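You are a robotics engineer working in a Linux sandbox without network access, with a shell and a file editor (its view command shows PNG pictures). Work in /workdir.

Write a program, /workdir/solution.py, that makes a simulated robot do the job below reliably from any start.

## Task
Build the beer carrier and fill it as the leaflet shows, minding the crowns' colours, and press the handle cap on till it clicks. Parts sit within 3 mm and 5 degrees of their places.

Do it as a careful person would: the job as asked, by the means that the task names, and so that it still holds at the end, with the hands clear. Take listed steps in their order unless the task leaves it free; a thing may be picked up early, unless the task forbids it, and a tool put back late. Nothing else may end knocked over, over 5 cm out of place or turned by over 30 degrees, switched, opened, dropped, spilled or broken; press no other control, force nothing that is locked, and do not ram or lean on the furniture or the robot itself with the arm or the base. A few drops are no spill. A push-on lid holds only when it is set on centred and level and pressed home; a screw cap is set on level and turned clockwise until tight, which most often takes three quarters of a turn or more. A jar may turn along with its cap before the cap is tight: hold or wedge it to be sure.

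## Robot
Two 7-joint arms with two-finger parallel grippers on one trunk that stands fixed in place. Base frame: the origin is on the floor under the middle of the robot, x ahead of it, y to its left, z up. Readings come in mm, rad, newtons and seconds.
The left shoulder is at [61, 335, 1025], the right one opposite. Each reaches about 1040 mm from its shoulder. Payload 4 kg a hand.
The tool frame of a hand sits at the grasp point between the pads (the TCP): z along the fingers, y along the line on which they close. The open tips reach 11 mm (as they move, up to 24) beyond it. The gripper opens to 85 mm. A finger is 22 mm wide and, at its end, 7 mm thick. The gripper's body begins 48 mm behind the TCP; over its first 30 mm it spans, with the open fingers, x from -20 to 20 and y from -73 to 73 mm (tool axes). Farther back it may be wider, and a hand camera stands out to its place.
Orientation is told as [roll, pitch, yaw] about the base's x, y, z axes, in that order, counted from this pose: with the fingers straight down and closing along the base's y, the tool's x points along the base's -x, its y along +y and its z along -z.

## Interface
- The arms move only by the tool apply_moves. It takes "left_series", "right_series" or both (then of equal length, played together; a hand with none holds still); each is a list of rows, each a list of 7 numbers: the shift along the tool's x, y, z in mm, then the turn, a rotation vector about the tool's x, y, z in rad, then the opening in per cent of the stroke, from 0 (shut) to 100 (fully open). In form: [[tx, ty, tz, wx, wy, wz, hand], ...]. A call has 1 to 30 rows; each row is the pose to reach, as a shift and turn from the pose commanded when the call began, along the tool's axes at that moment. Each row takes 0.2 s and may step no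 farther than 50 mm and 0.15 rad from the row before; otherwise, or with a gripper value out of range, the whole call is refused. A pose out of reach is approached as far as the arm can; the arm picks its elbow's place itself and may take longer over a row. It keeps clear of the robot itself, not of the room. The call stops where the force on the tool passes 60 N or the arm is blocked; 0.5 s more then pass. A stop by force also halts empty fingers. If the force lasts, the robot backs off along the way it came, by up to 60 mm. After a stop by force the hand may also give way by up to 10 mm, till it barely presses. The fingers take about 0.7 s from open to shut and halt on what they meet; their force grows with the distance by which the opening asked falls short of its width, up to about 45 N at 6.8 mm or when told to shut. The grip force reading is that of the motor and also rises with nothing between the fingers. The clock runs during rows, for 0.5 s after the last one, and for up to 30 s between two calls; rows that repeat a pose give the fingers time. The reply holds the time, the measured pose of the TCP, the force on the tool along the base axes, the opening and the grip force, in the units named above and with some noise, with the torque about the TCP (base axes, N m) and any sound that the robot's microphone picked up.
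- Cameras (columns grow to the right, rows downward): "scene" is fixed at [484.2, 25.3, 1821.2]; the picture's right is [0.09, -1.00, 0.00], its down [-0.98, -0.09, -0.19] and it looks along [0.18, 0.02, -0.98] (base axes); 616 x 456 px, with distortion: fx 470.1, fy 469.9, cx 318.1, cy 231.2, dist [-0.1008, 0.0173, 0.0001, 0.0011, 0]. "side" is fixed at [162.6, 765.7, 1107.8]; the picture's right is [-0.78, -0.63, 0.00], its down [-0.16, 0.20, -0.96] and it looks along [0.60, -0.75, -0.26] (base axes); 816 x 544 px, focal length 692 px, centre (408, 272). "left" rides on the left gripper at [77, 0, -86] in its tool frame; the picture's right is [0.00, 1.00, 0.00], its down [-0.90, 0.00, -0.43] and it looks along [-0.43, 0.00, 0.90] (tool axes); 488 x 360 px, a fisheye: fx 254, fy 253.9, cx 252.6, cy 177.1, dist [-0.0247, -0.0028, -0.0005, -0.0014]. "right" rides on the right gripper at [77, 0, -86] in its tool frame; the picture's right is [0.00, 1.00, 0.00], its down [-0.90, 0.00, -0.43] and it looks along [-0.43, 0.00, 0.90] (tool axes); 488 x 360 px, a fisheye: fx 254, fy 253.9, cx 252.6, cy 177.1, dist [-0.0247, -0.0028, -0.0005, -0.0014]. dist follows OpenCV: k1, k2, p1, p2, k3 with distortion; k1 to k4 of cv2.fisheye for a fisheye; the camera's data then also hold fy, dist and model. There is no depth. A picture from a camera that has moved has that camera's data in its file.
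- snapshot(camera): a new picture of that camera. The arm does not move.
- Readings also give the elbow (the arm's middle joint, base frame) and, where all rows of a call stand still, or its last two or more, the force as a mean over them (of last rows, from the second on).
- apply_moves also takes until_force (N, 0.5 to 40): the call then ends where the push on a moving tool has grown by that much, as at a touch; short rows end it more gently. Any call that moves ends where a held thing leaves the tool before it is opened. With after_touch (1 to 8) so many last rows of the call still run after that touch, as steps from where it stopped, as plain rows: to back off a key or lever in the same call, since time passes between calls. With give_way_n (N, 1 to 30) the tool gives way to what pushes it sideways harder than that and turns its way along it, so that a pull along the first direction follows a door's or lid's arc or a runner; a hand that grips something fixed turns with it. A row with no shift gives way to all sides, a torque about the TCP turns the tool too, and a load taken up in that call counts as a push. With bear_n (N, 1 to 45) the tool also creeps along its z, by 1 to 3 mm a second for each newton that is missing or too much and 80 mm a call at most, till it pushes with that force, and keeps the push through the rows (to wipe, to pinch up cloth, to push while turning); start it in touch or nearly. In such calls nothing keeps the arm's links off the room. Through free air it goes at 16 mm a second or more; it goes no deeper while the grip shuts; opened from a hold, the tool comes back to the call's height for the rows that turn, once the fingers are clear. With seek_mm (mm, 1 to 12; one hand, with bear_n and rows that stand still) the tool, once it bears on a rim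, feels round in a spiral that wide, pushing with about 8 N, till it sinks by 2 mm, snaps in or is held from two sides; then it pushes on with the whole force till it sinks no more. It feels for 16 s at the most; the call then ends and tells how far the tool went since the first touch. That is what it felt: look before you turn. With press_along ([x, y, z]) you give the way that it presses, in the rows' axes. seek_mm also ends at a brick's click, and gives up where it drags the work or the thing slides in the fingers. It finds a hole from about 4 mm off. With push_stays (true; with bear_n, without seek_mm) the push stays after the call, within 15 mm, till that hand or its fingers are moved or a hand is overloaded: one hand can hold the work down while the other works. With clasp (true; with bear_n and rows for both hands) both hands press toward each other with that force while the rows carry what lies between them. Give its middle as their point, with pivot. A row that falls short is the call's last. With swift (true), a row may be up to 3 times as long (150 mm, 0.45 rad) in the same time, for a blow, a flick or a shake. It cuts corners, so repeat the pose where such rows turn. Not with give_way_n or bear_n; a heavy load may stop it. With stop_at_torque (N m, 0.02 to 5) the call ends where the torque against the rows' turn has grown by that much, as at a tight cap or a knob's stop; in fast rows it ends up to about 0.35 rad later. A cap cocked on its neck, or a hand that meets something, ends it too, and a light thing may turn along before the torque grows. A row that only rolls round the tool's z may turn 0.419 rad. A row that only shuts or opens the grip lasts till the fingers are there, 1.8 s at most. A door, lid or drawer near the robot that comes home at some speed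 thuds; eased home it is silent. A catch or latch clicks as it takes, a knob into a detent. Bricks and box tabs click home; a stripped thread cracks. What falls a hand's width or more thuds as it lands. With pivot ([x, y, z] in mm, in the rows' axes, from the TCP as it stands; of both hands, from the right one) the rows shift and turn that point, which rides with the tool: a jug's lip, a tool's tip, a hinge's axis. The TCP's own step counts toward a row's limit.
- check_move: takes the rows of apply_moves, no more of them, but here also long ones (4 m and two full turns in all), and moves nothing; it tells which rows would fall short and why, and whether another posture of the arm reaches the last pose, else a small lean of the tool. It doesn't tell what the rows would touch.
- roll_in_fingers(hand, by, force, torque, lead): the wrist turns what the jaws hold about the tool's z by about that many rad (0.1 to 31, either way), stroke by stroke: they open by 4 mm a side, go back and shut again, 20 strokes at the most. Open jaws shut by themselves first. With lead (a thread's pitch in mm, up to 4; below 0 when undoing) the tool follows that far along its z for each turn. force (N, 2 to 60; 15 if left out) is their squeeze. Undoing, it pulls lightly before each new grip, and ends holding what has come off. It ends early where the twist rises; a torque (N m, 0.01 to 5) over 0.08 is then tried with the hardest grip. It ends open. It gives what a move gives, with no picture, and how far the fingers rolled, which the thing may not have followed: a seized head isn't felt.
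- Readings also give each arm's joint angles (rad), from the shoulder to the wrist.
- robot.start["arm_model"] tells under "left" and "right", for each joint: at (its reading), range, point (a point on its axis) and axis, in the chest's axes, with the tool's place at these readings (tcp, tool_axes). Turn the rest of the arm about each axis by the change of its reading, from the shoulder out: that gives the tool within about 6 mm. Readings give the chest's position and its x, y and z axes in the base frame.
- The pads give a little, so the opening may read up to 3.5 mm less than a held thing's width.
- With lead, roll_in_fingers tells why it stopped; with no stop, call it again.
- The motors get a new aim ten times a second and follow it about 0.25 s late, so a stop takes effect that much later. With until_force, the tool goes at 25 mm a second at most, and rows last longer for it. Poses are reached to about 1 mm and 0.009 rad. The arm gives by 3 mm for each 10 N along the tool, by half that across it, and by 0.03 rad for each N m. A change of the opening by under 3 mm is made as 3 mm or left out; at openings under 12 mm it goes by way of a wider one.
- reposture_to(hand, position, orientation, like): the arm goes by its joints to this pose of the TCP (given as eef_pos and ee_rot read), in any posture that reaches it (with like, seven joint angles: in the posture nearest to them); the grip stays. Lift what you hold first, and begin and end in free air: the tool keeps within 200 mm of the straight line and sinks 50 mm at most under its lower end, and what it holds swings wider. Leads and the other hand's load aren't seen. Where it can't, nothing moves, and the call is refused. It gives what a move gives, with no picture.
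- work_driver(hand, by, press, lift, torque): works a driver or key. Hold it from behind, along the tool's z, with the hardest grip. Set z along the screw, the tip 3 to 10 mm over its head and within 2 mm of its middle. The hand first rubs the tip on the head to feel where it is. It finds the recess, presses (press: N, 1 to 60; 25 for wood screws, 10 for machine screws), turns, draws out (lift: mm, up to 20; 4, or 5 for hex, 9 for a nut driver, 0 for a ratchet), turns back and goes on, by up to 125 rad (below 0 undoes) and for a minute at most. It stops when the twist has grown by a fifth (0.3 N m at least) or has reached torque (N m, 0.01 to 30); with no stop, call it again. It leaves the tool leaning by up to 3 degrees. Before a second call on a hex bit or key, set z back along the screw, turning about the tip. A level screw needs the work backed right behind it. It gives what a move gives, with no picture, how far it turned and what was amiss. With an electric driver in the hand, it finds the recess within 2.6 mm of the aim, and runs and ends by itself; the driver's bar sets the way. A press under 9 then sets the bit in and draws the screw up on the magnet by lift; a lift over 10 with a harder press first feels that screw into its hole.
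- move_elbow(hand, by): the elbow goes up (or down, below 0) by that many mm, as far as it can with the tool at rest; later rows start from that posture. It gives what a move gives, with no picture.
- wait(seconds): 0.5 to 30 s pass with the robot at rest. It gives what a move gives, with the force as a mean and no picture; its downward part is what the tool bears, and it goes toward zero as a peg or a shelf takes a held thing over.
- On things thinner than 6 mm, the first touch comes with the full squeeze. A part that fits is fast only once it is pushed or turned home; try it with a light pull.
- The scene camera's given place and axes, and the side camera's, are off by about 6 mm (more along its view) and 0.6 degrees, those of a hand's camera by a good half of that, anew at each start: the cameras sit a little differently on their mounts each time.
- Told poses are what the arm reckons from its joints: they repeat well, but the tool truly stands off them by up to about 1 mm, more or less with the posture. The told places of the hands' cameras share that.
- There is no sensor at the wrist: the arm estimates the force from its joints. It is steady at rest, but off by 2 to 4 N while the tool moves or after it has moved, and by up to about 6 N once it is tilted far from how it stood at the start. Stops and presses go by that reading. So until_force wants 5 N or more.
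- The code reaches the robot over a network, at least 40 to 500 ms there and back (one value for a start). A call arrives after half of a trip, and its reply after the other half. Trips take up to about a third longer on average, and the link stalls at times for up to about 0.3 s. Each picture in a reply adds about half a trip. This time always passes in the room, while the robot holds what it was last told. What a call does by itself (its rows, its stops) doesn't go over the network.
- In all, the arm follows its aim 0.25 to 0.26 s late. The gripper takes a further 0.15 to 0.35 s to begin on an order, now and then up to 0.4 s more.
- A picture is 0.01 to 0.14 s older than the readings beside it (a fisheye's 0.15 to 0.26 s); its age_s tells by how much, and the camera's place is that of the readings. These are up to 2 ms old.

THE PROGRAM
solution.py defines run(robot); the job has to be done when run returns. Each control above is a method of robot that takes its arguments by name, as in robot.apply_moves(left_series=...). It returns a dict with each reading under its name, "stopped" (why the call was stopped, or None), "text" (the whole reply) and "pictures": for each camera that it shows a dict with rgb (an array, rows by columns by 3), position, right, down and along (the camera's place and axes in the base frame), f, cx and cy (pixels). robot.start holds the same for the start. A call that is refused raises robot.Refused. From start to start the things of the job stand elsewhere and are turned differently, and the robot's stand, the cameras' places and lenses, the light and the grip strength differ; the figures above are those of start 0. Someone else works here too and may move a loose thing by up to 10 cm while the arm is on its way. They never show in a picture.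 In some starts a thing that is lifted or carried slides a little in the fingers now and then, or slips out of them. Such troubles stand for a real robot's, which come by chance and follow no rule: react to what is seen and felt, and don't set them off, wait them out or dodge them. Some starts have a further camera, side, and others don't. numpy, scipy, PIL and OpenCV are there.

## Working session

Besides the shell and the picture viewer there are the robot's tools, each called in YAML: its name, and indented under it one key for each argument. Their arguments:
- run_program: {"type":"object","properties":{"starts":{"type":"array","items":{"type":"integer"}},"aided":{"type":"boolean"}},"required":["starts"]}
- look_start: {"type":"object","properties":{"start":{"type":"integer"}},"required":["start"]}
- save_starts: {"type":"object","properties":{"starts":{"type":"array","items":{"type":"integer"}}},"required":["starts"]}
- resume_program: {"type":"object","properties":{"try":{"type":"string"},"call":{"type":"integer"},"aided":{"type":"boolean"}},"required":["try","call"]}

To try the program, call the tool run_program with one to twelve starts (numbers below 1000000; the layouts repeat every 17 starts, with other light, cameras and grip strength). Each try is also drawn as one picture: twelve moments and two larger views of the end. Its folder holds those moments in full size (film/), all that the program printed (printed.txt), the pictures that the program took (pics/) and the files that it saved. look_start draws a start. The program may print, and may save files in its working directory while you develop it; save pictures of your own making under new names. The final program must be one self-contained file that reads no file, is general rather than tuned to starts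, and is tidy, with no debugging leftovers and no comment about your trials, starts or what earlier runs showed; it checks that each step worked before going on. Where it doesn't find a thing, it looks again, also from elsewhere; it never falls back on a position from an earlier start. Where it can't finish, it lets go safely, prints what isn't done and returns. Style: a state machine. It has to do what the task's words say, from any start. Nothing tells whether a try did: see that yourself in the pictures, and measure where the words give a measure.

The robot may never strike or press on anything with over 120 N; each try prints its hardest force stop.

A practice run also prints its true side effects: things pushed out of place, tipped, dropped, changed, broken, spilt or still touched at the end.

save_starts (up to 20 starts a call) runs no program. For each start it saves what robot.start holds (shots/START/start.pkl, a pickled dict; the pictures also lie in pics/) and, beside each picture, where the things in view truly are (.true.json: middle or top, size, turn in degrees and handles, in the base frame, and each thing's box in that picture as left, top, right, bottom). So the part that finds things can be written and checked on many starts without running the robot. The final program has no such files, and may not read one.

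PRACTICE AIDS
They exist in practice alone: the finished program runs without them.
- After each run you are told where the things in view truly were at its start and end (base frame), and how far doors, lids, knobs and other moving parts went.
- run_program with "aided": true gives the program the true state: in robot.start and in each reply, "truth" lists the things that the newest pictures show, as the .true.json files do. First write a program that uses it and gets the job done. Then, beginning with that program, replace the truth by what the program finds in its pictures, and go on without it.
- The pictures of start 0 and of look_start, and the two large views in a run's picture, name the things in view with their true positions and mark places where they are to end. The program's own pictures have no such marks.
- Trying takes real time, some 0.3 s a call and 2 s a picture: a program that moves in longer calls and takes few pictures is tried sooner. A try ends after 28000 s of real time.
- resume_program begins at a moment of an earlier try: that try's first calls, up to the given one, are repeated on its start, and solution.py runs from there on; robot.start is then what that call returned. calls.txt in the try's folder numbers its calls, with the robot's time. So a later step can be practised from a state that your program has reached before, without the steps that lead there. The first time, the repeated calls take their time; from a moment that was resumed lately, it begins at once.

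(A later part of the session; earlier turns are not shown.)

run_program:
  starts: [0,5,9,18,20,21,23,24]
  aided: true

```text
start 0: the program ran to its end; ended at 552 s after 330 calls; force stops 0; side effects: wj key3 is still touched; picture: runs/009_start0/film.png
truly, at the start (base frame, mm): carrier floor middle [673.0, 41.0, 752.0], turned -99.0 degrees; end panel middle [700.0, 459.0, 872.0], turned 3.0 degrees; end panel middle [702.0, 417.0, 872.0], turned 3.0 degrees; side rail middle [703.0, 375.0, 779.0], turned 3.0 degrees; side rail middle [705.0, 336.0, 779.0], turned 3.0 degrees; long divider middle [707.0, 297.0, 779.0], turned 3.0 degrees; cross divider middle [709.0, 258.0, 779.0], turned 3.0 degrees; cross divider middle [710.0, 219.0, 779.0], turned 3.0 degrees; locking peg middle [633.0, -166.0, 772.0], turned -94.0 degrees; locking peg middle [630.0, -218.0, 772.0], turned -94.0 degrees; locking peg middle [627.0, -270.0, 772.0], turned -94.0 degrees; locking peg middle [623.0, -322.0, 772.0], turned -94.0 degrees; stout beer bottle middle [720.0, -187.0, 834.0], turned -144.0 degrees; pale beer bottle middle [714.0, -277.0, 834.0], turned -119.0 degrees; amber beer bottle middle [708.0, -366.0, 834.0], turned -94.0 degrees; pale beer bottle middle [808.0, -193.0, 834.0], turned -69.0 degrees
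truly, at the end (base frame, mm): carrier floor middle [599.0, 30.0, 752.0], turned -89.0 degrees; end panel middle [598.0, 132.0, 863.0], turned 1.0 degrees; end panel middle [599.0, -71.0, 863.0], turned 1.0 degrees; side rail middle [703.0, 375.0, 779.0], turned 3.0 degrees; side rail middle [705.0, 336.0, 779.0], turned 3.0 degrees; long divider middle [707.0, 297.0, 779.0], turned 3.0 degrees; cross divider middle [709.0, 258.0, 779.0], turned 3.0 degrees; cross divider middle [710.0, 219.0, 779.0], turned 3.0 degrees; locking peg middle [564.0, -83.0, 768.0], turned -89.0 degrees; locking peg middle [634.0, 144.0, 768.0], turned 91.0 degrees; locking peg middle [636.0, -82.0, 768.0], turned -89.0 degrees; locking peg middle [482.0, -323.0, 842.0], turned -94.0 degrees; stout beer bottle middle [720.0, -187.0, 834.0], turned -144.0 degrees; pale beer bottle middle [714.0, -277.0, 834.0], turned -119.0 degrees; amber beer bottle middle [708.0, -366.0, 834.0], turned -94.0 degrees; pale beer bottle middle [808.0, -193.0, 834.0], turned -69.0 degrees
carry: the right arm finds no clear way
carry: the right arm finds no clear way
carry: the right arm finds no clear way
carry: the right arm finds no clear way
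carry: the right arm finds no clear way
carry: the right arm finds no clear way
done 5 of 19

start 5: the program ran to its end; ended at 1105 s after 470 calls; force stops 0; side effects: wj pale1 is still touched; picture: runs/009_start5/film.png
truly, at the start (base frame, mm): carrier floor middle [654.0, 27.0, 752.0], turned -88.0 degrees; end panel middle [676.0, 455.0, 872.0], turned 8.0 degrees; end panel middle [682.0, 414.0, 872.0], turned 8.0 degrees; side rail middle [689.0, 372.0, 779.0], turned 8.0 degrees; side rail middle [694.0, 334.0, 779.0], turned 8.0 degrees; long divider middle [700.0, 295.0, 779.0], turned 8.0 degrees; cross divider middle [706.0, 256.0, 779.0], turned 8.0 degrees; cross divider middle [712.0, 218.0, 779.0], turned 8.0 degrees; locking peg middle [632.0, -170.0, 772.0], turned -90.0 degrees; locking peg middle [632.0, -222.0, 772.0], turned -90.0 degrees; locking peg middle [632.0, -274.0, 772.0], turned -90.0 degrees; locking peg middle [632.0, -326.0, 772.0], turned -90.0 degrees; stout beer bottle middle [720.0, -185.0, 834.0], turned -140.0 degrees; pale beer bottle middle [720.0, -275.0, 834.0], turned -115.0 degrees; amber beer bottle middle [720.0, -365.0, 834.0], turned -90.0 degrees; pale beer bottle middle [808.0, -185.0, 834.0], turned -65.0 degrees
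truly, at the end (base frame, mm): carrier floor middle [616.0, 46.0, 752.0], turned -112.0 degrees; end panel middle [654.0, 141.0, 863.0], turned -21.0 degrees; end panel middle [579.0, -49.0, 863.0], turned -21.0 degrees; side rail middle [679.0, 21.0, 810.0], turned -112.0 degrees; side rail middle [554.0, 70.0, 810.0], turned -112.0 degrees; long divider middle [616.0, 45.0, 810.0], turned -112.0 degrees; cross divider middle [604.0, 15.0, 810.0], turned -21.0 degrees; cross divider middle [628.0, 76.0, 810.0], turned -21.0 degrees; locking peg middle [540.0, -46.0, 768.0], turned -112.0 degrees; locking peg middle [690.0, 138.0, 768.0], turned 68.0 degrees; locking peg middle [607.0, -72.0, 768.0], turned -112.0 degrees; locking peg middle [623.0, 164.0, 768.0], turned -112.0 degrees; stout beer bottle middle [720.0, -185.0, 834.0], turned -140.0 degrees; pale beer bottle middle [674.0, 98.0, 849.0], turned -56.0 degrees; amber beer bottle middle [720.0, -365.0, 834.0], turned -90.0 degrees; pale beer bottle middle [490.0, 109.0, 942.0], turned 6.0 degrees
check: the far side rail sits 6.8 mm off
regrip: the fingers did not shut on what they should
check: the yellow bottle of the far row sits 2.9 mm off
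regrip: the fingers met something on their way in
carry: the right arm can't get there
carry: the right arm can't get there
lower: the bottle does not go down into its seat
align: the floor is not where it was
done 11 of 19

start 9: the program ran to its end; ended at 362 s after 168 calls; force stops 0; side effects: none; picture: runs/009_start9/film.png
truly, at the start (base frame, mm): carrier floor middle [640.0, 16.0, 752.0], turned -95.0 degrees; end panel middle [713.0, 440.0, 872.0], turned 2.0 degrees; end panel middle [715.0, 398.0, 872.0], turned 2.0 degrees; side rail middle [716.0, 356.0, 779.0], turned 2.0 degrees; side rail middle [717.0, 317.0, 779.0], turned 2.0 degrees; long divider middle [718.0, 278.0, 779.0], turned 2.0 degrees; cross divider middle [719.0, 239.0, 779.0], turned 2.0 degrees; cross divider middle [720.0, 200.0, 779.0], turned 2.0 degrees; locking peg middle [638.0, -175.0, 772.0], turned -89.0 degrees; locking peg middle [639.0, -227.0, 772.0], turned -89.0 degrees; locking peg middle [640.0, -279.0, 772.0], turned -89.0 degrees; locking peg middle [640.0, -331.0, 772.0], turned -89.0 degrees; stout beer bottle middle [726.0, -189.0, 834.0], turned -139.0 degrees; pale beer bottle middle [728.0, -279.0, 834.0], turned -114.0 degrees; amber beer bottle middle [729.0, -369.0, 834.0], turned -89.0 degrees; pale beer bottle middle [814.0, -187.0, 834.0], turned -64.0 degrees
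truly, at the end (base frame, mm): carrier floor middle [604.0, 16.0, 752.0], turned -90.0 degrees; end panel middle [605.0, 118.0, 863.0], turned 0.0 degrees; end panel middle [604.0, -86.0, 863.0], turned 0.0 degrees; side rail middle [716.0, 356.0, 779.0], turned 2.0 degrees; side rail middle [717.0, 317.0, 779.0], turned 2.0 degrees; long divider middle [718.0, 278.0, 779.0], turned 2.0 degrees; cross divider middle [719.0, 239.0, 779.0], turned 2.0 degrees; cross divider middle [720.0, 200.0, 779.0], turned 2.0 degrees; locking peg middle [568.0, -97.0, 768.0], turned -90.0 degrees; locking peg middle [616.0, 26.0, 788.0], turned 44.0 degrees; locking peg middle [640.0, -98.0, 768.0], turned -91.0 degrees; locking peg middle [640.0, -331.0, 772.0], turned -89.0 degrees; stout beer bottle middle [726.0, -189.0, 834.0], turned -139.0 degrees; pale beer bottle middle [728.0, -279.0, 834.0], turned -114.0 degrees; amber beer bottle middle [729.0, -369.0, 834.0], turned -89.0 degrees; pale beer bottle middle [814.0, -187.0, 834.0], turned -64.0 degrees
carry: the peg slipped out of the left hand
done 4 of 19

start 18: the program ran to its end; ended at 606 s after 332 calls; force stops 0; side effects: wj key3 is still touched; picture: runs/009_start18/film.png
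truly, at the start (base frame, mm): carrier floor middle [710.0, 34.0, 752.0], turned -85.0 degrees; end panel middle [696.0, 465.0, 872.0], turned -1.0 degrees; end panel middle [696.0, 423.0, 872.0], turned -1.0 degrees; side rail middle [696.0, 381.0, 779.0], turned -1.0 degrees; side rail middle [695.0, 342.0, 779.0], turned -1.0 degrees; long divider middle [695.0, 303.0, 779.0], turned -1.0 degrees; cross divider middle [694.0, 264.0, 779.0], turned -1.0 degrees; cross divider middle [694.0, 225.0, 779.0], turned -1.0 degrees; locking peg middle [628.0, -175.0, 772.0], turned -93.0 degrees; locking peg middle [626.0, -227.0, 772.0], turned -93.0 degrees; locking peg middle [624.0, -279.0, 772.0], turned -93.0 degrees; locking peg middle [621.0, -331.0, 772.0], turned -93.0 degrees; stout beer bottle middle [715.0, -194.0, 834.0], turned -143.0 degrees; pale beer bottle middle [712.0, -284.0, 834.0], turned -118.0 degrees; amber beer bottle middle [708.0, -374.0, 834.0], turned -93.0 degrees; pale beer bottle middle [803.0, -198.0, 834.0], turned -68.0 degrees
truly, at the end (base frame, mm): carrier floor middle [597.0, 28.0, 752.0], turned -90.0 degrees; end panel middle [597.0, 131.0, 863.0], turned 0.0 degrees; end panel middle [596.0, -73.0, 863.0], turned 0.0 degrees; side rail middle [696.0, 381.0, 779.0], turned -1.0 degrees; side rail middle [695.0, 342.0, 779.0], turned -1.0 degrees; long divider middle [695.0, 303.0, 779.0], turned -1.0 degrees; cross divider middle [694.0, 264.0, 779.0], turned -1.0 degrees; cross divider middle [694.0, 225.0, 779.0], turned -1.0 degrees; locking peg middle [560.0, -85.0, 768.0], turned -90.0 degrees; locking peg middle [633.0, 141.0, 768.0], turned 88.0 degrees; locking peg middle [632.0, -85.0, 768.0], turned -90.0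 degrees; locking peg middle [482.0, -333.0, 844.0], turned -92.0 degrees; stout beer bottle middle [715.0, -194.0, 834.0], turned -143.0 degrees; pale beer bottle middle [712.0, -284.0, 834.0], turned -118.0 degrees; amber beer bottle middle [708.0, -374.0, 834.0], turned -93.0 degrees; pale beer bottle middle [803.0, -198.0, 834.0], turned -68.0 degrees
carry: the right arm finds no clear way
carry: the right arm finds no clear way
carry: the right arm finds no clear way
carry: the right arm finds no clear way
carry: the right arm finds no clear way
carry: the right arm finds no clear way
done 5 of 19

start 20: the program ran to its end; ended at 627 s after 338 calls; force stops 0; side effects: wj key3 is still touched; picture: runs/009_start20/film.png
truly, at the start (base frame, mm): carrier floor middle [676.0, 22.0, 752.0], turned -92.0 degrees; end panel middle [725.0, 440.0, 872.0], turned 3.0 degrees; end panel middle [727.0, 398.0, 872.0], turned 3.0 degrees; side rail middle [729.0, 356.0, 779.0], turned 3.0 degrees; side rail middle [730.0, 317.0, 779.0], turned 3.0 degrees; long divider middle [732.0, 278.0, 779.0], turned 3.0 degrees; cross divider middle [734.0, 239.0, 779.0], turned 3.0 degrees; cross divider middle [736.0, 200.0, 779.0], turned 3.0 degrees; locking peg middle [636.0, -167.0, 772.0], turned -93.0 degrees; locking peg middle [633.0, -219.0, 772.0], turned -93.0 degrees; locking peg middle [630.0, -271.0, 772.0], turned -93.0 degrees; locking peg middle [628.0, -323.0, 772.0], turned -93.0 degrees; stout beer bottle middle [723.0, -187.0, 834.0], turned -143.0 degrees; pale beer bottle middle [718.0, -277.0, 834.0], turned -118.0 degrees; amber beer bottle middle [714.0, -366.0, 834.0], turned -93.0 degrees; pale beer bottle middle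 [811.0, -191.0, 834.0], turned -68.0 degrees
truly, at the end (base frame, mm): carrier floor middle [603.0, 23.0, 752.0], turned -90.0 degrees; end panel middle [603.0, 124.0, 863.0], turned 0.0 degrees; end panel middle [602.0, -79.0, 863.0], turned 0.0 degrees; side rail middle [729.0, 356.0, 779.0], turned 3.0 degrees; side rail middle [730.0, 317.0, 779.0], turned 3.0 degrees; long divider middle [732.0, 278.0, 779.0], turned 3.0 degrees; cross divider middle [734.0, 239.0, 779.0], turned 3.0 degrees; cross divider middle [736.0, 200.0, 779.0], turned 3.0 degrees; locking peg middle [566.0, -90.0, 768.0], turned -90.0 degrees; locking peg middle [639.0, 135.0, 768.0], turned 90.0 degrees; locking peg middle [638.0, -90.0, 768.0], turned -90.0 degrees; locking peg middle [488.0, -324.0, 843.0], turned -93.0 degrees; stout beer bottle middle [723.0, -187.0, 834.0], turned -143.0 degrees; pale beer bottle middle [718.0, -277.0, 834.0], turned -118.0 degrees; amber beer bottle middle [714.0, -366.0, 834.0], turned -93.0 degrees; pale beer bottle middle [811.0, -191.0, 834.0], turned -68.0 degrees
carry: the right arm finds no clear way
carry: the right arm finds no clear way
carry: the right arm finds no clear way
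carry: the right arm finds no clear way
carry: the right arm finds no clear way
carry: the right arm finds no clear way
done 5 of 19

start 21: the program ran to its end; ended at 1432 s after 550 calls; force stops 0; side effects: wj amber1 is still touched; picture: runs/009_start21/film.png
truly, at the start (base frame, mm): carrier floor middle [660.0, 44.0, 752.0], turned -81.0 degrees; end panel middle [709.0, 464.0, 872.0], turned 2.0 degrees; end panel middle [711.0, 422.0, 872.0], turned 2.0 degrees; side rail middle [713.0, 380.0, 779.0], turned 2.0 degrees; side rail middle [714.0, 341.0, 779.0], turned 2.0 degrees; long divider middle [716.0, 302.0, 779.0], turned 2.0 degrees; cross divider middle [718.0, 263.0, 779.0], turned 2.0 degrees; cross divider middle [719.0, 224.0, 779.0], turned 2.0 degrees; locking peg middle [617.0, -174.0, 772.0], turned -89.0 degrees; locking peg middle [618.0, -226.0, 772.0], turned -89.0 degrees; locking peg middle [619.0, -278.0, 772.0], turned -89.0 degrees; locking peg middle [620.0, -330.0, 772.0], turned -89.0 degrees; stout beer bottle middle [706.0, -188.0, 834.0], turned -139.0 degrees; pale beer bottle middle [707.0, -278.0, 834.0], turned -114.0 degrees; amber beer bottle middle [708.0, -368.0, 834.0], turned -89.0 degrees; pale beer bottle middle [794.0, -187.0, 834.0], turned -64.0 degrees
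truly, at the end (base frame, mm): carrier floor middle [585.0, 37.0, 752.0], turned -91.0 degrees; end panel middle [586.0, 139.0, 863.0], turned 0.0 degrees; end panel middle [584.0, -65.0, 863.0], turned 0.0 degrees; side rail middle [518.0, 37.0, 810.0], turned -91.0 degrees; side rail middle [652.0, 36.0, 810.0], turned -91.0 degrees; long divider middle [585.0, 38.0, 810.0], turned -91.0 degrees; cross divider middle [585.0, 4.0, 810.0], turned 0.0 degrees; cross divider middle [585.0, 70.0, 810.0], turned 0.0 degrees; locking peg middle [548.0, -75.0, 768.0], turned -90.0 degrees; locking peg middle [622.0, 150.0, 768.0], turned 89.0 degrees; locking peg middle [620.0, -76.0, 768.0], turned -91.0 degrees; locking peg middle [550.0, 151.0, 768.0], turned -91.0 degrees; stout beer bottle middle [618.0, 38.0, 849.0], turned -98.0 degrees; pale beer bottle middle [619.0, 105.0, 849.0], turned -34.0 degrees; amber beer bottle middle [619.0, -28.0, 849.0], turned -70.0 degrees; pale beer bottle middle [794.0, -187.0, 834.0], turned -64.0 degrees
lower: the bottle does not go down into its seat
lower: the bottle does not go down into its seat
check: the red bottle of the near row sits 3.0 mm off
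regrip: the fingers met something on their way in
carry: the right arm finds no clear way
carry: the right arm finds no clear way
carry: the right arm finds no clear way
carry: the right arm finds no clear way
done 14 of 19

start 23: the program ran to its end; ended at 203 s after 68 calls; force stops 0; side effects: wj end1 is still touched; picture: runs/009_start23/film.png
truly, at the start (base frame, mm): carrier floor middle [656.0, 40.0, 752.0], turned -92.0 degrees; end panel middle [684.0, 454.0, 872.0], turned -1.0 degrees; end panel middle [683.0, 412.0, 872.0], turned -1.0 degrees; side rail middle [683.0, 370.0, 779.0], turned -1.0 degrees; side rail middle [683.0, 331.0, 779.0], turned -1.0 degrees; long divider middle [682.0, 292.0, 779.0], turned -1.0 degrees; cross divider middle [682.0, 253.0, 779.0], turned -1.0 degrees; cross divider middle [681.0, 214.0, 779.0], turned -1.0 degrees; locking peg middle [632.0, -170.0, 772.0], turned -90.0 degrees; locking peg middle [632.0, -222.0, 772.0], turned -90.0 degrees; locking peg middle [632.0, -274.0, 772.0], turned -90.0 degrees; locking peg middle [632.0, -326.0, 772.0], turned -90.0 degrees; stout beer bottle middle [720.0, -185.0, 834.0], turned -140.0 degrees; pale beer bottle middle [720.0, -275.0, 834.0], turned -115.0 degrees; amber beer bottle middle [720.0, -365.0, 834.0], turned -90.0 degrees; pale beer bottle middle [808.0, -185.0, 834.0], turned -65.0 degrees
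truly, at the end (base frame, mm): carrier floor middle [601.0, 30.0, 752.0], turned -90.0 degrees; end panel middle [684.0, 454.0, 872.0], turned -1.0 degrees; end panel middle [603.0, -113.0, 863.0], turned -1.0 degrees; side rail middle [683.0, 370.0, 779.0], turned -1.0 degrees; side rail middle [683.0, 331.0, 779.0], turned -1.0 degrees; long divider middle [682.0, 292.0, 779.0], turned -1.0 degrees; cross divider middle [682.0, 253.0, 779.0], turned -1.0 degrees; cross divider middle [681.0, 215.0, 779.0], turned -1.0 degrees; locking peg middle [632.0, -170.0, 772.0], turned -90.0 degrees; locking peg middle [632.0, -222.0, 772.0], turned -90.0 degrees; locking peg middle [632.0, -274.0, 772.0], turned -90.0 degrees; locking peg middle [632.0, -326.0, 772.0], turned -90.0 degrees; stout beer bottle middle [720.0, -185.0, 834.0], turned -140.0 degrees; pale beer bottle middle [720.0, -275.0, 834.0], turned -115.0 degrees; amber beer bottle middle [720.0, -365.0, 834.0], turned -90.0 degrees; pale beer bottle middle [808.0, -185.0, 834.0], turned -65.0 degrees
carry: the left arm was stopped on its way
carry: the left arm was stopped on its way
carry: the left arm was stopped on its way
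carry: the left arm was stopped on its way
carry: the left arm was stopped on its way
carry: the left arm was stopped on its way
done 0 of 19

start 24: the program ran to its end; ended at 497 s after 252 calls; force stops 0; side effects: wj end0 is still touched; wj key1 is still touched; picture: runs/009_start24/film.png
truly, at the start (base frame, mm): carrier floor middle [672.0, 23.0, 752.0], turned -92.0 degrees; end panel middle [692.0, 450.0, 872.0], turned 7.0 degrees; end panel middle [698.0, 409.0, 872.0], turned 7.0 degrees; side rail middle [703.0, 367.0, 779.0], turned 7.0 degrees; side rail middle [708.0, 328.0, 779.0], turned 7.0 degrees; long divider middle [713.0, 290.0, 779.0], turned 7.0 degrees; cross divider middle [718.0, 251.0, 779.0], turned 7.0 degrees; cross divider middle [724.0, 212.0, 779.0], turned 7.0 degrees; locking peg middle [629.0, -174.0, 772.0], turned -95.0 degrees; locking peg middle [625.0, -225.0, 772.0], turned -95.0 degrees; locking peg middle [620.0, -277.0, 772.0], turned -95.0 degrees; locking peg middle [616.0, -329.0, 772.0], turned -95.0 degrees; stout beer bottle middle [716.0, -196.0, 834.0], turned -145.0 degrees; pale beer bottle middle [708.0, -286.0, 834.0], turned -120.0 degrees; amber beer bottle middle [700.0, -375.0, 834.0], turned -95.0 degrees; pale beer bottle middle [803.0, -204.0, 834.0], turned -70.0 degrees
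truly, at the end (base frame, mm): carrier floor middle [599.0, 12.0, 752.0], turned -90.0 degrees; end panel middle [598.0, 103.0, 863.0], turned 0.0 degrees; end panel middle [600.0, -90.0, 864.0], turned 0.0 degrees; side rail middle [703.0, 367.0, 779.0], turned 7.0 degrees; side rail middle [708.0, 328.0, 779.0], turned 7.0 degrees; long divider middle [713.0, 290.0, 779.0], turned 7.0 degrees; cross divider middle [718.0, 251.0, 779.0], turned 7.0 degrees; cross divider middle [724.0, 212.0, 779.0], turned 7.0 degrees; locking peg middle [563.0, -102.0, 768.0], turned -90.0 degrees; locking peg middle [634.0, 125.0, 785.0], turned 91.0 degrees; locking peg middle [635.0, -101.0, 768.0], turned -91.0 degrees; locking peg middle [616.0, -329.0, 772.0], turned -95.0 degrees; stout beer bottle middle [716.0, -196.0, 834.0], turned -145.0 degrees; pale beer bottle middle [708.0, -286.0, 834.0], turned -120.0 degrees; amber beer bottle middle [700.0, -375.0, 834.0], turned -95.0 degrees; pale beer bottle middle [803.0, -204.0, 834.0], turned -70.0 degrees
lower: the peg does not go down into its seat
lower: the peg does not go down into its seat
lower: the peg does not go down into its seat
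lower: the peg does not go down into its seat
lower: the peg does not go down into its seat
lower: the peg does not go down into its seat
done 4 of 19
```

```bash
cd /workdir; cat dev/p5_arms.py
```

```text
# ----------------------------------------------------------------------------
# Arms: kinematics, clearance and moves
# ----------------------------------------------------------------------------

class Trouble(Exception):
    """A step did not work as it should; it may be tried again."""


class Slipped(Trouble):
    """The thing in the hand has left it."""


class NoWay(Trouble):
    """An arm finds no clear way to where it is wanted."""


def euler_rotation(axis, angles):
    return Rotation.from_euler(axis, np.reshape(angles, (-1, 1))).as_matrix()


class Kinematics:
    """The seven-joint arm; every method takes many postures or poses at once."""

    def __init__(self, start, hand):
        model, chest = start["arm_model"][hand], np.array(start["chest position"])
        self.home, self.limits = np.array(model["at"]), np.array(model["range"])
        self.points, self.axes = np.array(model["point"]) + chest, unit(np.array(model["axis"]))
        self.tool = pose(np.array(model["tcp"]) + chest,
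                         Rotation.from_matrix(np.array(model["tool_axes"]).T).as_matrix())
        self.cross = np.cross(self.axes[:, None], np.eye(3)).transpose(0, 2, 1)
        tool, points, axes = (a[0] for a in self.forward(np.zeros((1, 7))))
        self.senses = np.sign(axes[:, 1] + axes[:, 2])
        self.shoulder, self.stretched = points[1], tool[:3, :3]
        self.upper, self.fore, self.hand = np.diff([points[1, 2], points[3, 2], points[5, 2], tool[2, 3]])

    def forward(self, postures):
        """Tool poses, and a point on each joint's axis with that axis."""
        count = len(postures)
        rotation, origin = np.tile(np.eye(3), (count, 1, 1)), np.zeros((count, 3))
        points, axes = np.empty((count, 7, 3)), np.empty((count, 7, 3))
        for i in range(7):
            points[:, i], axes[:, i] = rotation @ self.points[i] + origin, rotation @ self.axes[i]
            angle = (postures[:, i] - self.home[i])[:, None, None]
            k = self.cross[i]
            rotation = rotation @ (np.eye(3) + np.sin(angle) * k + (1 - np.cos(angle)) * (k @ k))
            origin = points[:, i] - rotation @ self.points[i]
        tools = np.tile(np.eye(4), (count, 1, 1))
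        tools[:, :3, :3], tools[:, :3, 3] = rotation @ self.tool[:3, :3], rotation @ self.tool[:3, 3] + origin
        return tools, points, axes

    def reach(self, postures, goal, rounds=3):
        """Move the joints as little as it takes to the goal, as the arm itself does; also tells success."""
        for done in range(rounds + 1):
            tools, points, axes = self.forward(postures)
            turns = Rotation.from_matrix(goal[:3, :3] @ tools[:, :3, :3].transpose(0, 2, 1)).as_rotvec()
            miss = np.c_[(goal[:3, 3] - tools[:, :3, 3]) / 300, turns]
            if done < rounds:
                slopes = np.concatenate([np.cross(axes, tools[:, None, :3, 3] - points) / 300, axes], 2)
                gram = slopes.transpose(0, 2, 1) @ slopes + 2e-4 * np.eye(6)
                postures = postures + (slopes @ np.linalg.solve(gram, miss[..., None]))[..., 0]
        inside = ((postures > self.limits[:, 0] + 0.06) & (postures < self.limits[:, 1] - 0.06)).all(1)
        return postures, inside & (np.linalg.norm(miss, axis=1) < 0.004)

    def spans(self, goal):
        """Whether the wrist lies within the arm's span for this tool pose."""
        return 200 < np.linalg.norm(goal[:3, 3] - self.hand * goal[:3, 2] - self.shoulder) < self.upper + self.fore - 14

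    def postures(self, goal):
        """Postures for a tool pose with the elbow on the upper side, the easiest first, and their strain."""
        if not self.spans(goal):
            return np.zeros((0, 7)), np.zeros(0)
        wrist = goal[:3, 3] - self.hand * goal[:3, 2]
        span = np.linalg.norm(wrist - self.shoulder)
        way = (wrist - self.shoulder) / span
        along = (span ** 2 + self.upper ** 2 - self.fore ** 2) / (2 * span)
        above = unit(UP - way[2] * way)
        swivel = np.radians([0, 15, -15, 30, -30, 45, -45, 65, -65])
        upper = along * way + math.sqrt(self.upper ** 2 - along ** 2) * (
            np.cos(swivel)[:, None] * above + np.sin(swivel)[:, None] * np.cross(way, above))
        q = np.zeros((len(swivel), 7))
        ahead = np.where(upper @ (way * [1, 1, 0]) < 0, -1, 1)
        q[:, 0] = np.arctan2(ahead * upper[:, 1], ahead * upper[:, 0])
        q[:, 1] = ahead * np.arccos(upper[:, 2] / self.upper)
        frame = euler_rotation("z", q[:, 0]) @ euler_rotation("y", q[:, 1])
        fore = np.einsum("nij,ni->nj", frame, (span * way - upper) / self.fore)
        q[:, 2], q[:, 3] = np.arctan2(fore[:, 1], fore[:, 0]), np.arccos(np.clip(fore[:, 2], -1, 1))
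        frame = frame @ euler_rotation("z", q[:, 2]) @ euler_rotation("y", q[:, 3])
        rest = frame.transpose(0, 2, 1) @ goal[:3, :3] @ self.stretched.T
        q[:, 4] = np.arctan2(rest[:, 1, 2], rest[:, 0, 2])
        q[:, 5] = np.arccos(np.clip(rest[:, 2, 2], -1, 1))
        q[:, 6] = np.arctan2(rest[:, 2, 1], -rest[:, 2, 0])
        q = np.vstack([q, q * [1, 1, 1, 1, 1, -1, 1] + [0, 0, 0, 0, np.pi, 0, np.pi]])
        q, reached = self.reach(wrap(q * self.senses, 2 * np.pi), goal)
        room = np.minimum(q - self.limits[:, 0], self.limits[:, 1] - q)
        strain = (np.tile(swivel, 2) ** 2 + 0.08 * q[:, 4] ** 2 + 0.3 * q[:, 2] ** 2
                  + 8 * (np.maximum(0.45 - room, 0) ** 2).sum(1)
                  + 10 * (np.maximum([0.7, 0.4] - np.abs(q[:, [3, 5]]), 0) ** 2).sum(1))
        order = [i for i in np.argsort(strain) if reached[i]]
        return q[order], strain[order]


def between(a, b, share):
    return a @ nudge(offset(a, b) * share)


def stations(poses, step):
    """Poses along the straight ways through the given ones, without the first."""
    found = []
    for a, b in zip(poses, poses[1:]):
        way = offset(a, b)
        turn_step = np.clip(step / 150, 0.02, 0.12)
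        count = max(1, math.ceil(np.linalg.norm(way[:3]) / step), math.ceil(np.linalg.norm(way[3:]) / turn_step))
        found += [a @ nudge(way * (i + 1) / count) for i in range(count)]
    return found


def placed(balls, poses):
    """The balls (rows of centre and radius) at each of the poses."""
    poses = np.asarray(poses)
    centres = balls[:, :3] @ poses[:, :3, :3].transpose(0, 2, 1) + poses[:, None, :3, 3]
    return np.c_[centres.reshape(-1, 3), np.tile(balls[:, 3], len(poses))]


def crowding(things, balls):
    """The least gap between things and balls (rows of centre and radius), told up to 30 mm."""
    return min([thing.clearance(balls) for thing in things] + [30.0])


class Arm:
    """One arm of the rig with its hand, and what that holds."""

    def __init__(self, rig, name, side):
        self.rig, self.name, self.side = rig, name, side
        self.kinematics = Kinematics(rig.reading, name)
        self.opening = min(100.0, self.gap / 0.85)
        self.aim = self.tool
        self.hand = Thing(name + " hand", gripper_solid(round(self.gap)), self.tool)
        self.held, self.width = None, 0.0

    @property
    def tool(self):
        axes = Rotation.from_euler("xyz", self.rig.reading[self.name + "_ee_rot"]).as_matrix() @ TOOL_AT_REST
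        return pose(self.rig.reading[self.name + "_eef_pos"], axes)

    @property
    def posture(self):
        return np.array(self.rig.reading[self.name + "_joint angles"], float)

    @property
    def gap(self):
        return self.rig.reading[self.name + "_finger_gap"]

    @property
    def force(self):
        return np.array(self.rig.reading[self.name + "_wrist_force"], float)

    @property
    def other(self):
        return self.rig.left if self is self.rig.right else self.rig.right

    # -- clearance --

    def balls(self, postures, gap=None, tools=None):
        """Balls that cover the hand and the arm in each posture."""
        reckoned, joints, _ = self.kinematics.forward(postures)
        tools = reckoned if tools is None else tools
        balls = [placed(gripper_balls(round(self.gap if gap is None else gap)), tools)]
        shares = np.linspace(0, 1, 9)[:, None, None]
        for a, b in ((5, 3), (3, 1)):
            centres = joints[:, a] * (1 - shares) + joints[:, b] * shares
            radii = np.broadcast_to(np.where(shares == 0, 66.0, 56.0), centres.shape[:2] + (1,))
            balls.append(np.concatenate([centres, radii], 2).reshape(-1, 4))
        return np.vstack(balls)

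    def obstacles(self, spare=()):
        carried = self.hand.family
        return [thing for thing in self.rig.things if thing not in carried and thing not in spare]

    def apart(self, balls):
        """The least gap between the balls and the other arm, less a margin."""
        theirs = self.other.balls(self.other.posture[None])
        theirs = np.vstack([theirs[theirs[:, 3] > 12], placed(FINGER_HULL, [self.other.tool])])
        near = ((balls[:, :3] > theirs[:, :3].min(0) - 160) & (balls[:, :3] < theirs[:, :3].max(0) + 160)).all(1)
        if not near.any():
            return 30.0
        return (cdist(balls[near, :3], theirs[:, :3]) - balls[near, 3:] - theirs[:, 3]).min() - 10

    def clearance(self, postures):
        """The least gap that the arm and its load leave in these postures."""
        balls = self.balls(postures)
        if self.held is not None:
            tools = self.kinematics.forward(postures)[0] @ inverse(self.tool)
            balls = np.vstack([balls, placed(self.held.solid.skin, tools @ self.held.pose)])
        return min(crowding(self.obstacles(), balls), self.apart(balls))

    def follow(self, posture, tools):
        """The postures that take the tool through the poses by small steps; None if it can't."""
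        path = [posture[None]]
        for tool in tools[1:]:
            following, reached = self.kinematics.reach(path[-1], tool, 2)
            if not reached[0] or np.abs(following - path[-1]).max() > 0.3:
                return None
            path.append(following)
        return np.vstack(path)

    def options(self, ways, gap=None, spare=(), margin=2.0, alone=False, near=None):
        """Yield cost, index and first posture of each way (a cost and poses to pass) that is clear, best first."""
        things, near = self.obstacles(spare), self.posture if near is None else near
        hand = gripper_balls(round(self.gap if gap is None else gap))
        ranked, paths = [], {}
        for index, (cost, poses) in enumerate(ways):
            if all(self.kinematics.spans(t) for t in poses):
                paths[index] = np.array([poses[0]] + stations(poses, 12.0))
                room = crowding(things, placed(hand, paths[index]))
                if room >= margin:
                    cost += 1.5 / (room - margin + 1)
                    ranked += [(cost + strain + 0.25 * np.abs(posture - near).max(), index, posture)
                               for posture, strain in zip(*self.kinematics.postures(poses[0]))]
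        for cost, index, posture in sorted(ranked, key=lambda entry: entry[0]):
            postures = self.follow(posture, paths[index])
            if postures is not None:
                balls = self.balls(postures, gap, paths[index])
                if crowding(things, balls) >= margin and (alone or self.apart(balls) >= margin):
                    yield cost, index, posture

    def route(self, goal, margin=12.0, wide=False):
        """Postures that lead to the goal posture by moves of the joints, or None."""
        ends = [self.posture, goal]
        levels = [min(margin, self.clearance(q[None]) - 1.5) for q in ends]
        if self.passable(*ends, *levels, margin):
            return goal[None]
        vias = itertools.chain(self.detours(*ends), self.scatter(*ends) if wide else ())
        nodes = np.array(ends + [q for q in vias if self.clearance(q[None]) > margin])
        places = self.kinematics.forward(nodes)[0][:, :3, 3]
        lengths = cdist(nodes, nodes, "chebyshev") + cdist(places, places) / 500 + 0.35
        lengths[0, 1] = np.inf
        checked = set()
        for _ in range(1200 if wide else 300):
            total, before = dijkstra(lengths, indices=0, return_predecessors=True)
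            if not np.isfinite(total[1]):
                break
            chain = [1]
            while chain[0] != 0:
                chain.insert(0, before[chain[0]])
            for a, b in sorted(zip(chain, chain[1:]), key=min):
                first, last = (levels[i] if i < 2 else margin for i in (a, b))
                if (a, b) not in checked and not self.passable(nodes[a], nodes[b], first, last, margin):
                    lengths[a, b] = np.inf
                    break
                checked.add((a, b))
            else:
                return nodes[chain[1:]]
        return None

    def scatter(self, first, last):
        """Postures strewn round the way between two others, with the hand slanted much as it is at the ends."""
        chance = np.random.default_rng(0)
        ends = self.kinematics.forward(np.array([first, last]))[0]
        for share in np.linspace(-0.3, 1.3, 90).clip(0, 1):
            like = first + share * (last - first)
            via = self.kinematics.forward(like[None])[0][0]
            lean = np.cross(via[:3, :3] @ between(*ends, share)[2, :3], UP)
            via[:3, :3] = Rotation.from_rotvec(lean + chance.normal(0, (0.06, 0.06, 0.25))).as_matrix() @ via[:3, :3]
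            via[:3, 3] = between(*ends, share)[:3, 3] + chance.uniform((-200, -90, -60), (60, 90, 220)) * chance.uniform(0.3, 1.2)
            postures, strain = self.kinematics.postures(via)
            if len(postures):
                yield postures[(np.abs(postures - like).sum(1) + 0.3 * strain).argmin()]

    def detours(self, first, last):
        """Postures above, behind and between two others."""
        ends = self.kinematics.forward(np.array([first, last]))[0]
        vias = []
        for like, end in zip((first, last), ends):
            vias += [(like, shift(x, 0, z) @ end) for x, z in (
                (0, 50), (0, 115), (-20, 165), (-60, 60), (-60, 190), (-150, 240), (-140, 10), (-130, -140))]
            vias += [(like, end @ shift(z=-70)), (like, shift(z=70) @ end @ shift(z=-120))]
        for share in (0.25, 0.5, 0.75):
            like = first + share * (last - first)
            middle = self.kinematics.forward(like[None])[0][0]
            middle[:3, 3] = between(*ends, share)[:3, 3]
            if self.held is not None:
                lean = np.cross(middle[:3, :3] @ between(*ends, share)[2, :3], UP)
                middle[:3, :3] = Rotation.from_rotvec(lean).as_matrix() @ middle[:3, :3]
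            vias += [(like, shift(x, 0, z) @ middle) for x, z in ((0, 30), (-60, 120), (-150, 200), (-170, 0), (-150, -90))]
        for like, via in vias:
            postures, strain = self.kinematics.postures(via)
            if len(postures):
                yield postures[(np.abs(postures - like).sum(1) + 0.3 * strain).argmin()]

    def passable(self, a, b, first, last, margin):
        """Whether the joints may go straight from a to b; near the ends smaller gaps will do."""
        coarse = self.kinematics.forward(a + np.linspace(0, 1, 9)[:, None] * (b - a))[0]
        places = coarse[:, :3, 3]
        straight = places[0] + np.linspace(0, 1, 9)[:, None] * (places[-1] - places[0])
        if np.linalg.norm(places - straight, axis=1).max() > 150 or places[:, 2].min() < straight[:, 2].min() - 35:
            return False
        if self.held is not None:
            ups = (coarse @ self.held.seat)[:, :3, :3].transpose(0, 2, 1) @ UP
            swing = np.arccos(np.clip(ups @ ups[[0, -1]].T, -1, 1))
            if swing.sum(1).max() > swing[0, 1] + 0.45:
                return False
        length = np.linalg.norm(np.diff(places, axis=0), axis=1).sum() + 120 * np.abs(b - a).max()
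        shares = np.linspace(0, 1, int(length / 14) + 3)
        path = a + shares[:, None] * (b - a)
        zones = np.where(shares * length < 45, 0, np.where((1 - shares) * length < 45, 2, 1))
        return all(self.clearance(path[zones == zone]) >= least
                   for zone, least in ((1, margin), (0, min(first, last)), (2, last)) if (zones == zone).any())

    # -- moves --

    def travel(self, ways, gap=None, spare=(), margin=2.0, thorough=True):
        """Go to the beginning of the best of the ways that is clear; returns its index."""
        options = list(itertools.islice(self.options(ways, gap, spare, margin), 8))
        for wide in (False, True) if thorough else (False,):
            for _, index, posture in options[:4] if wide else options:
                chain = self.route(posture, wide=wide)
                if chain is not None:
                    goals = list(self.kinematics.forward(chain)[0][:-1]) + [ways[index][1][0]]
                    if all(self.swing(goal, like) for goal, like in zip(goals, chain)):
                        return index
        raise NoWay(f"the {self.name} arm finds no clear way")

    def swing(self, goal, like):
        """Go by the joints to a pose; tells whether the robot took the order."""
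        angles = Rotation.from_matrix(goal[:3, :3] @ TOOL_AT_REST).as_euler("xyz")
        try:
            self.rig.call("reposture_to", hand=self.name, position=goal[:3, 3].tolist(),
                          orientation=angles.tolist(), like=like.tolist())
        except self.rig.robot.Refused:
            return False
        arrived = np.linalg.norm(self.tool[:3, 3] - goal[:3, 3]) < 4 and not self.rig.reading["stopped"]
        self.aim = goal if arrived else self.tool
        self.check_hold()
        if not arrived:
            raise Trouble(f"the {self.name} arm was stopped on its way")
        return True

    def rows(self, poses):
        return {self.name + "_series": [offset(self.aim, t).tolist() + [self.opening] for t in poses]}

    def line(self, *goals, step=20.0, **guard):
        """Move straight through the poses, by step mm a row; tells whether the move ran to its end."""
        ahead = stations([self.aim, *goals], step)
        while ahead:
            poses, ahead = ahead[:30], ahead[30:]
            stopped = self.rig.call("apply_moves", **self.rows(poses), **guard)["stopped"]
            self.aim = self.got_to(poses) if stopped else poses[-1]
            self.check_hold()
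            if stopped:
                return False
        return True

    def got_to(self, poses):
        """The pose commanded after a stop: on the way, as far along as the tool got."""
        way = np.array([self.aim] + stations([self.aim, *poses], 0.1))
        misses = np.linalg.norm(way[:, :3, 3] - self.tool[:3, 3], axis=1)
        return way[misses.argmin()] if misses.min() < 4 else self.tool

    def open_to(self, gap):
        if abs(gap - 0.85 * self.opening) > 0.5 or abs(gap - self.gap) > 3:
            self.opening = min(100.0, gap / 0.85)
            self.rig.call("apply_moves", **self.rows([self.aim] * 2))

    def check_hold(self):
        if self.held is not None and self.gap < self.width - 4.0:
            thing, self.held = self.held, None
            thing.rest_on(None, thing.pose, LOOSE)
            raise Slipped(f"the {thing.name} slipped out of the {self.name} hand")


class Rig:
    """The robot, its newest readings and the things that are known to be round it."""

    def __init__(self, robot):
        self.robot, self.reading = robot, robot.start
        self.arms = self.left, self.right = Arm(self, "left", 1), Arm(self, "right", -1)
        self.mounts = {"left": np.eye(4), "right": np.eye(4)}
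        self.things = []
        self.at_rest, self.snaps = True, 0

    def call(self, control, **arguments):
        self.reading = getattr(self.robot, control)(**arguments)
        self.at_rest = control == "wait"
        self.snaps += any(line.startswith("heard") and ("snap" in line or "click" in line)
                          for line in self.reading["text"].splitlines())
        for arm in self.arms:
            arm.hand.solid = gripper_solid(round(arm.gap))
            arm.hand.move_to(arm.tool)
        return self.reading

    def together(self, goals):
        """Move both hands a short way at once."""
        rows = {}
        for arm, goal in goals.items():
            rows.update(arm.rows([between(arm.aim, goal, share) for share in (0.5, 1.0, 1.0)]))
        stopped = self.call("apply_moves", **rows)["stopped"]
        for arm, goal in goals.items():
            arm.aim = arm.tool if stopped else goal

    def rest(self):
        if not self.at_rest:
            self.call("wait", seconds=0.5)

    def view(self, arm):
        self.rest()
        picture = self.robot.snapshot(camera=arm.name)["pictures"][arm.name]
        view = View(arm.name, picture, self.mounts[arm.name])
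        view.hands = [Thing(each.hand.name, each.hand.solid, each.tool) for each in self.arms]
        return view
```

```bash
cd /workdir; cat dev/p6_kit.py dev/p7_scene.py
```

```text
# ----------------------------------------------------------------------------
# How the parts are handled, and the leaflet's steps
# ----------------------------------------------------------------------------

Grip = collections.namedtuple("Grip", "cost tool width")
Kind = collections.namedtuple("Kind", "name solid symmetries grips slack lift leeway")

HALF_TURNS = [np.eye(4), turn("z", 180)]
SPINS = [turn("z", degrees) for degrees in range(0, 360, 20)]
ROLLS = [turn("x", degrees) for degrees in range(0, 360, 12)]


def tip_reach(tilt):
    """How far the fingertips' leading corner lies ahead of the TCP, measured level."""
    return 22 * math.sin(math.radians(tilt)) + 11 * math.cos(math.radians(tilt))


def top_grips(places, height, tilts, best, width):
    return [Grip(abs(tilt - best) / 30 + 0.2 * i, hand_pose((x, 0, height), 0, tilt), width)
            for i, x in enumerate(places) for tilt in tilts]


def peg_grips():
    """Beside a panel a peg is held by its narrow sides, leaning away; elsewhere its faces will do."""
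    leaning = [Grip((tilt - 28) / 30, hand_pose((0, tip_reach(tilt) - 4.0, 49), 90, -tilt), 22) for tilt in (28, 34, 40)]
    return leaning + top_grips((0,), 51, (0, 15, 30, 45), 15, 12)


FLOORS = Kind("floor", FLOOR, HALF_TURNS, [
    Grip(abs(tilt) / 40, hand_pose((x, 117 + 0.2 * abs(tilt), 31), azimuth, tilt), 30)
    for x in (TENON_X, -TENON_X) for azimuth, tilt in ((-90, 5), (-90, 20), (-90, 35), (90, -10), (90, -30))], 20, 0, 0)
PANELS = Kind("end panel", PANEL, HALF_TURNS, top_grips((0,), 232, (12, 20, 28, 36), 20, 9), 13, 45, 2.0)
RAILS = Kind("side rail", RAIL, HALF_TURNS, top_grips((0, -12), 54, (5, 15, 25), 15, 6), 16, 75, 2.5)
CROSS_DIVIDERS = Kind("cross divider", CROSS_DIVIDER, HALF_TURNS, top_grips((-30, -36), 56, (15, 25, 35), 25, 6), 16, 75, 2.5)
LONG_DIVIDERS = Kind("long divider", LONG_DIVIDER, HALF_TURNS, top_grips((0, -9), 54, (0, 10, 18), 10, 6), 16, 75, 2.5)
PEGS = Kind("peg", PEG, HALF_TURNS, peg_grips(), 11, 60, 2.5)
BOTTLES = Kind("bottle", BOTTLE, SPINS, top_grips((0,), 167, (0, 12, 24, 36), 12, 28), 22, 35, 2.7)
HANDLES = Kind("handle", HANDLE, ROLLS, [
    Grip(abs(tilt - 10) / 30, hand_pose((-3 - tip_reach(tilt), 0, 9), 0, tilt), 30) for tilt in (0, 10, 20, 30)], 14, 45, 2.5)
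CAPS = Kind("cap", CAP, SPINS, top_grips((0,), 27, (0, 12), 0, 30), 16, 45, 4.0)


class Part(Thing):
    """A thing that the hands move."""

    def __init__(self, kind, anchor=None, seat=np.eye(4), play=LOOSE):
        super().__init__(kind.name, kind.solid)
        self.kind, self.colour = kind, None
        self.pose = self.rest_on(anchor, seat, play).expected

    def relabel(self, symmetry):
        """Describe the same body by axes that are turned by one of its symmetries."""
        self.pose, self.seat, self.pivot = self.pose @ symmetry, self.seat @ symmetry, inverse(symmetry) @ self.pivot


class Step:
    """One part's way into the carrier: poses in the floor's frame, of which the last is its seat."""

    def __init__(self, name, kind, hands, seat, *leads, colour=None):
        self.name, self.kind, self.hands, self.colour = name, kind, hands, colour
        self.way = [lead @ seat for lead in leads] + [seat]
        self.part = None

    @property
    def seat(self):
        return self.way[-1]


def leaflet_steps():
    left, right, both = ("left",), ("right",), ("left", "right")
    ends, sides = (("right", -1), ("left", 1)), (("far", 1), ("near", -1))
    crowns = {"far": ("yellow", "black", "red"), "near": ("red", "black", "yellow")}
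    steps = [Step(f"{end} end panel", PANELS, left, shift(0, y * PANEL_Y), shift(0, 42 * y, 14), shift(0, 42 * y, 1))
             for end, y in ends]
    steps += [Step(f"{side} {end} peg", PEGS, (end,), shift(x * TENON_X, y * PEG_Y, 5), shift(0, 4 * y, 27), shift(z=23))
              for end, y in ends for side, x in sides]
    steps += [Step(f"{side} side rail", RAILS, left, upright((x * RAIL_X, 0, BOARD_Z), 90), shift(z=68))
              for side, x in sides]
    steps += [Step(f"{end} cross divider", CROSS_DIVIDERS, left, shift(0, y * CROSS_Y, BOARD_Z), shift(z=68))
              for end, y in ends]
    steps += [Step("long divider", LONG_DIVIDERS, left, upright((0, 0, BOARD_Z), 90),
                   shift(x=-75, z=72) @ turn("z", 20), shift(z=70) @ turn("z", 20), shift(z=68))]
    steps += [Step(f"{colour} bottle of the {side} row", BOTTLES, right, shift(x * RAIL_X / 2, y, FLOOR_TOP),
                   shift(x=-105 - x * RAIL_X / 2, y=-0.15 * y, z=94), shift(z=86), colour=colour)
              for side, x in sides for colour, y in zip(crowns[side], (65.9, 0, -65.9))]
    steps += [Step("handle", HANDLES, left, upright((0, PANEL_Y + 4.6, HANDLE_Z), -90), shift(y=243))]
    steps += [Step("handle cap", CAPS, right, shift(0, -PANEL_Y - 7.3, HANDLE_Z) @ turn("x", 90), shift(y=-30))]
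    return steps
# ----------------------------------------------------------------------------
# The scene: where the things are, as the hand cameras tell
# ----------------------------------------------------------------------------

IN_HOLDER = (1.5, 0.4, 0.3, 0.005, 0.002, 0.004)
STANDING = (3.0, 3.0, 0.3, 0.002, 0.002, 0.05)
IN_HAND = (1.5, 0.25, 1.5, 0.005, 0.025, 0.005)
FITTED = (0.35, 0.35, 0.25, 0.004, 0.002, 0.003)
SURE, DOUBT = 0.55, 3.0


class Lost(Trouble):
    """A thing is not where it was."""

    def __init__(self, thing):
        super().__init__(f"the {thing.name} is not where it was")
        self.thing = thing


class Memory:
    """Where some things were at a moment."""

    def __init__(self, things):
        self.places = [(thing, thing.pose, thing.seat) for thing in things]

    def restore(self):
        for thing, place, seat in self.places:
            thing.pose, thing.seat = place, seat


class Scene:
    """The kit on its rack and mat, and the carrier as it grows on its floor."""

    def __init__(self, rig):
        self.rig = rig
        self.table, self.leaflet = Thing("table", TABLE), Thing("leaflet", LEAFLET, shift(890, 20, TABLE_Z))
        self.floor, self.rack, self.mat = Part(FLOORS), Thing("rack", RACK), Thing("mat", MAT)
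        boards = (PANELS, PANELS, RAILS, RAILS, LONG_DIVIDERS, CROSS_DIVIDERS, CROSS_DIVIDERS)
        self.parts = [Part(kind, self.rack, shift(0, y, TRAY_TOP), IN_HOLDER) for kind, y in zip(boards, RACK_ROWS)]
        self.parts += [Part(PEGS, self.mat, shift(PEG_COLUMN, y, TRAY_TOP), IN_HOLDER) for y in PEG_ROWS]
        self.parts += [Part(BOTTLES, self.mat, shift(x, y, TRAY_TOP), STANDING) for x in (20.5, 108.5) for y in (89.3, -0.8, -91)]
        self.parts += [Part(HANDLES, self.mat, upright((-129, 100.3, 29.5), -90), (2, 1, 1, 0.001, 0.005, 0.005)),
                       Part(CAPS, self.mat, shift(-69, -106, TRAY_TOP), STANDING)]
        self.things = [self.floor, self.rack, self.mat] + self.parts
        self.view_play = MOUNT_PLAY
        rig.things = [self.table, Thing("things not yet seen", Solid([block(550, 1250, -600, 640, 700, 1005)]))]

    def match(self, views, things):
        return agreement(views, things, self.things)[0]

    def settle(self, views, bases):
        """Fit the bases with their riders to the nearest edges in the views."""
        for view in views:
            view.pose = view.told @ view.mount
        refine(views, [thing for base in bases for thing in base.family], self.things, self.view_play)
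        for base in bases:
            base.seat = base.pose if base.anchor is None else inverse(base.anchor.pose) @ base.pose

    def fit(self, views, bases, reaches):
        """Fit each base where it is thought to be, or within reach of that where it fits clearly better."""
        for base in bases:
            for view in views:
                view.pose = view.told @ view.mount
            base.put(base.pose)
            lever = np.clip(0.3 * np.linalg.norm(np.diff(base.solid.box, axis=0)), 30, 140)
            spans = (base.play >= np.repeat((1.0, 0.02), 3)) / np.repeat((1.0, lever), 3)
            places = [base.pose] + [place for reach in reaches
                                    for place in search(views, base, self.things, reach * spans, 2 if base.riders else 3)]
            trials = []
            for place in places:
                base.put(place)
                self.settle(views, [base])
                trials.append((support(views, base.family, self.things) - (DOUBT if trials else 0), Memory(base.family)))
            max(trials, key=lambda trial: trial[0])[1].restore()
        self.settle(views, bases)

    def follow(self, views, *bases):
        """Bring the bases up to date from the views; raises Lost for one that these don't bear out."""
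        before = Memory([thing for base in bases for thing in base.family])
        self.fit(views, bases, (6.0, 16.0))
        for base in bases:
            if self.match(views, base.family) < SURE:
                before.restore()
                raise Lost(base)

    def find(self, view, base, stances, corners):
        """Search a rectangle of the table for a thing with its riders; tells whether it is there."""
        before, results = base.pose, []
        base.rest_on(None, before, LOOSE)
        for place in sweep([view], base, stances, corners, keep=4):
            base.put(place)
            self.fit([view], [base], (7.0,))
            results.append((self.match([view], base.family), base.pose))
        share, place = max(results, key=lambda result: result[0])
        base.put(place if share > 0.65 else before)
        if share > 0.65:
            self.fit([view], [base], (2.0,))
        return share > 0.65

    def calibrate(self, views, things):
        """Fit how the cameras sit on the hands along with the things, starting from the views as they lie."""
        refine(views, things, self.things, VIEW_PLAY, self.rig.mounts)

    def adopt(self, views):
        """Fit the cameras' mounts and all things for good, and expect the things as they are seen."""
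        self.view_play = VIEW_PLAY
        self.fit(views, [self.rack, self.mat], (10.0,))
        self.calibrate(views, self.things)
        for thing in self.things:
            thing.seat = thing.pose if thing.anchor is None else level(inverse(thing.anchor.pose) @ thing.pose, thing.seat)

    def crown_colour(self, views, bottle):
        """Read from the top or the skirt of the crown, in the view where glare pales it least."""
        top = np.c_[np.vstack([circle(8, corners=8), circle(3, corners=4)]), np.full(12, 170.5)]
        skirt = np.c_[circle(14.8, corners=24), np.full(24, 166.0)]
        colours = []
        for view, (points, normals) in itertools.product(views, ((top, UP), (skirt, unit(skirt * (1, 1, 0))))):
            points, eye = apply(bottle.pose, points), view.pose[:3, 3]
            pixels = view.project(points)
            seen = view.shows(pixels) & ((unit(eye - points) * (normals @ bottle.pose[:3, :3].T)).sum(1) > 0.4)
            seen &= ~np.any([thing.blocks(points, eye) for thing in view.hands + self.things], 0)
            if seen.sum() >= 4:
                colours.append(np.median(view.colours(pixels[None])[0][seen], 0))
        if not colours:
            return None
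        red, green, blue = max(colours, key=lambda colour: colour[0] - colour[2])
        if red - blue < 60:
            return "black"
        return "yellow" if green - blue > 0.45 * (red - blue) else "red"


def level(place, like):
    """The pose at the height and slant of another."""
    return upright((*place[:2, 3], like[2, 3]), heading(place @ inverse(like))) @ pose(rotation=like[:3, :3])
```

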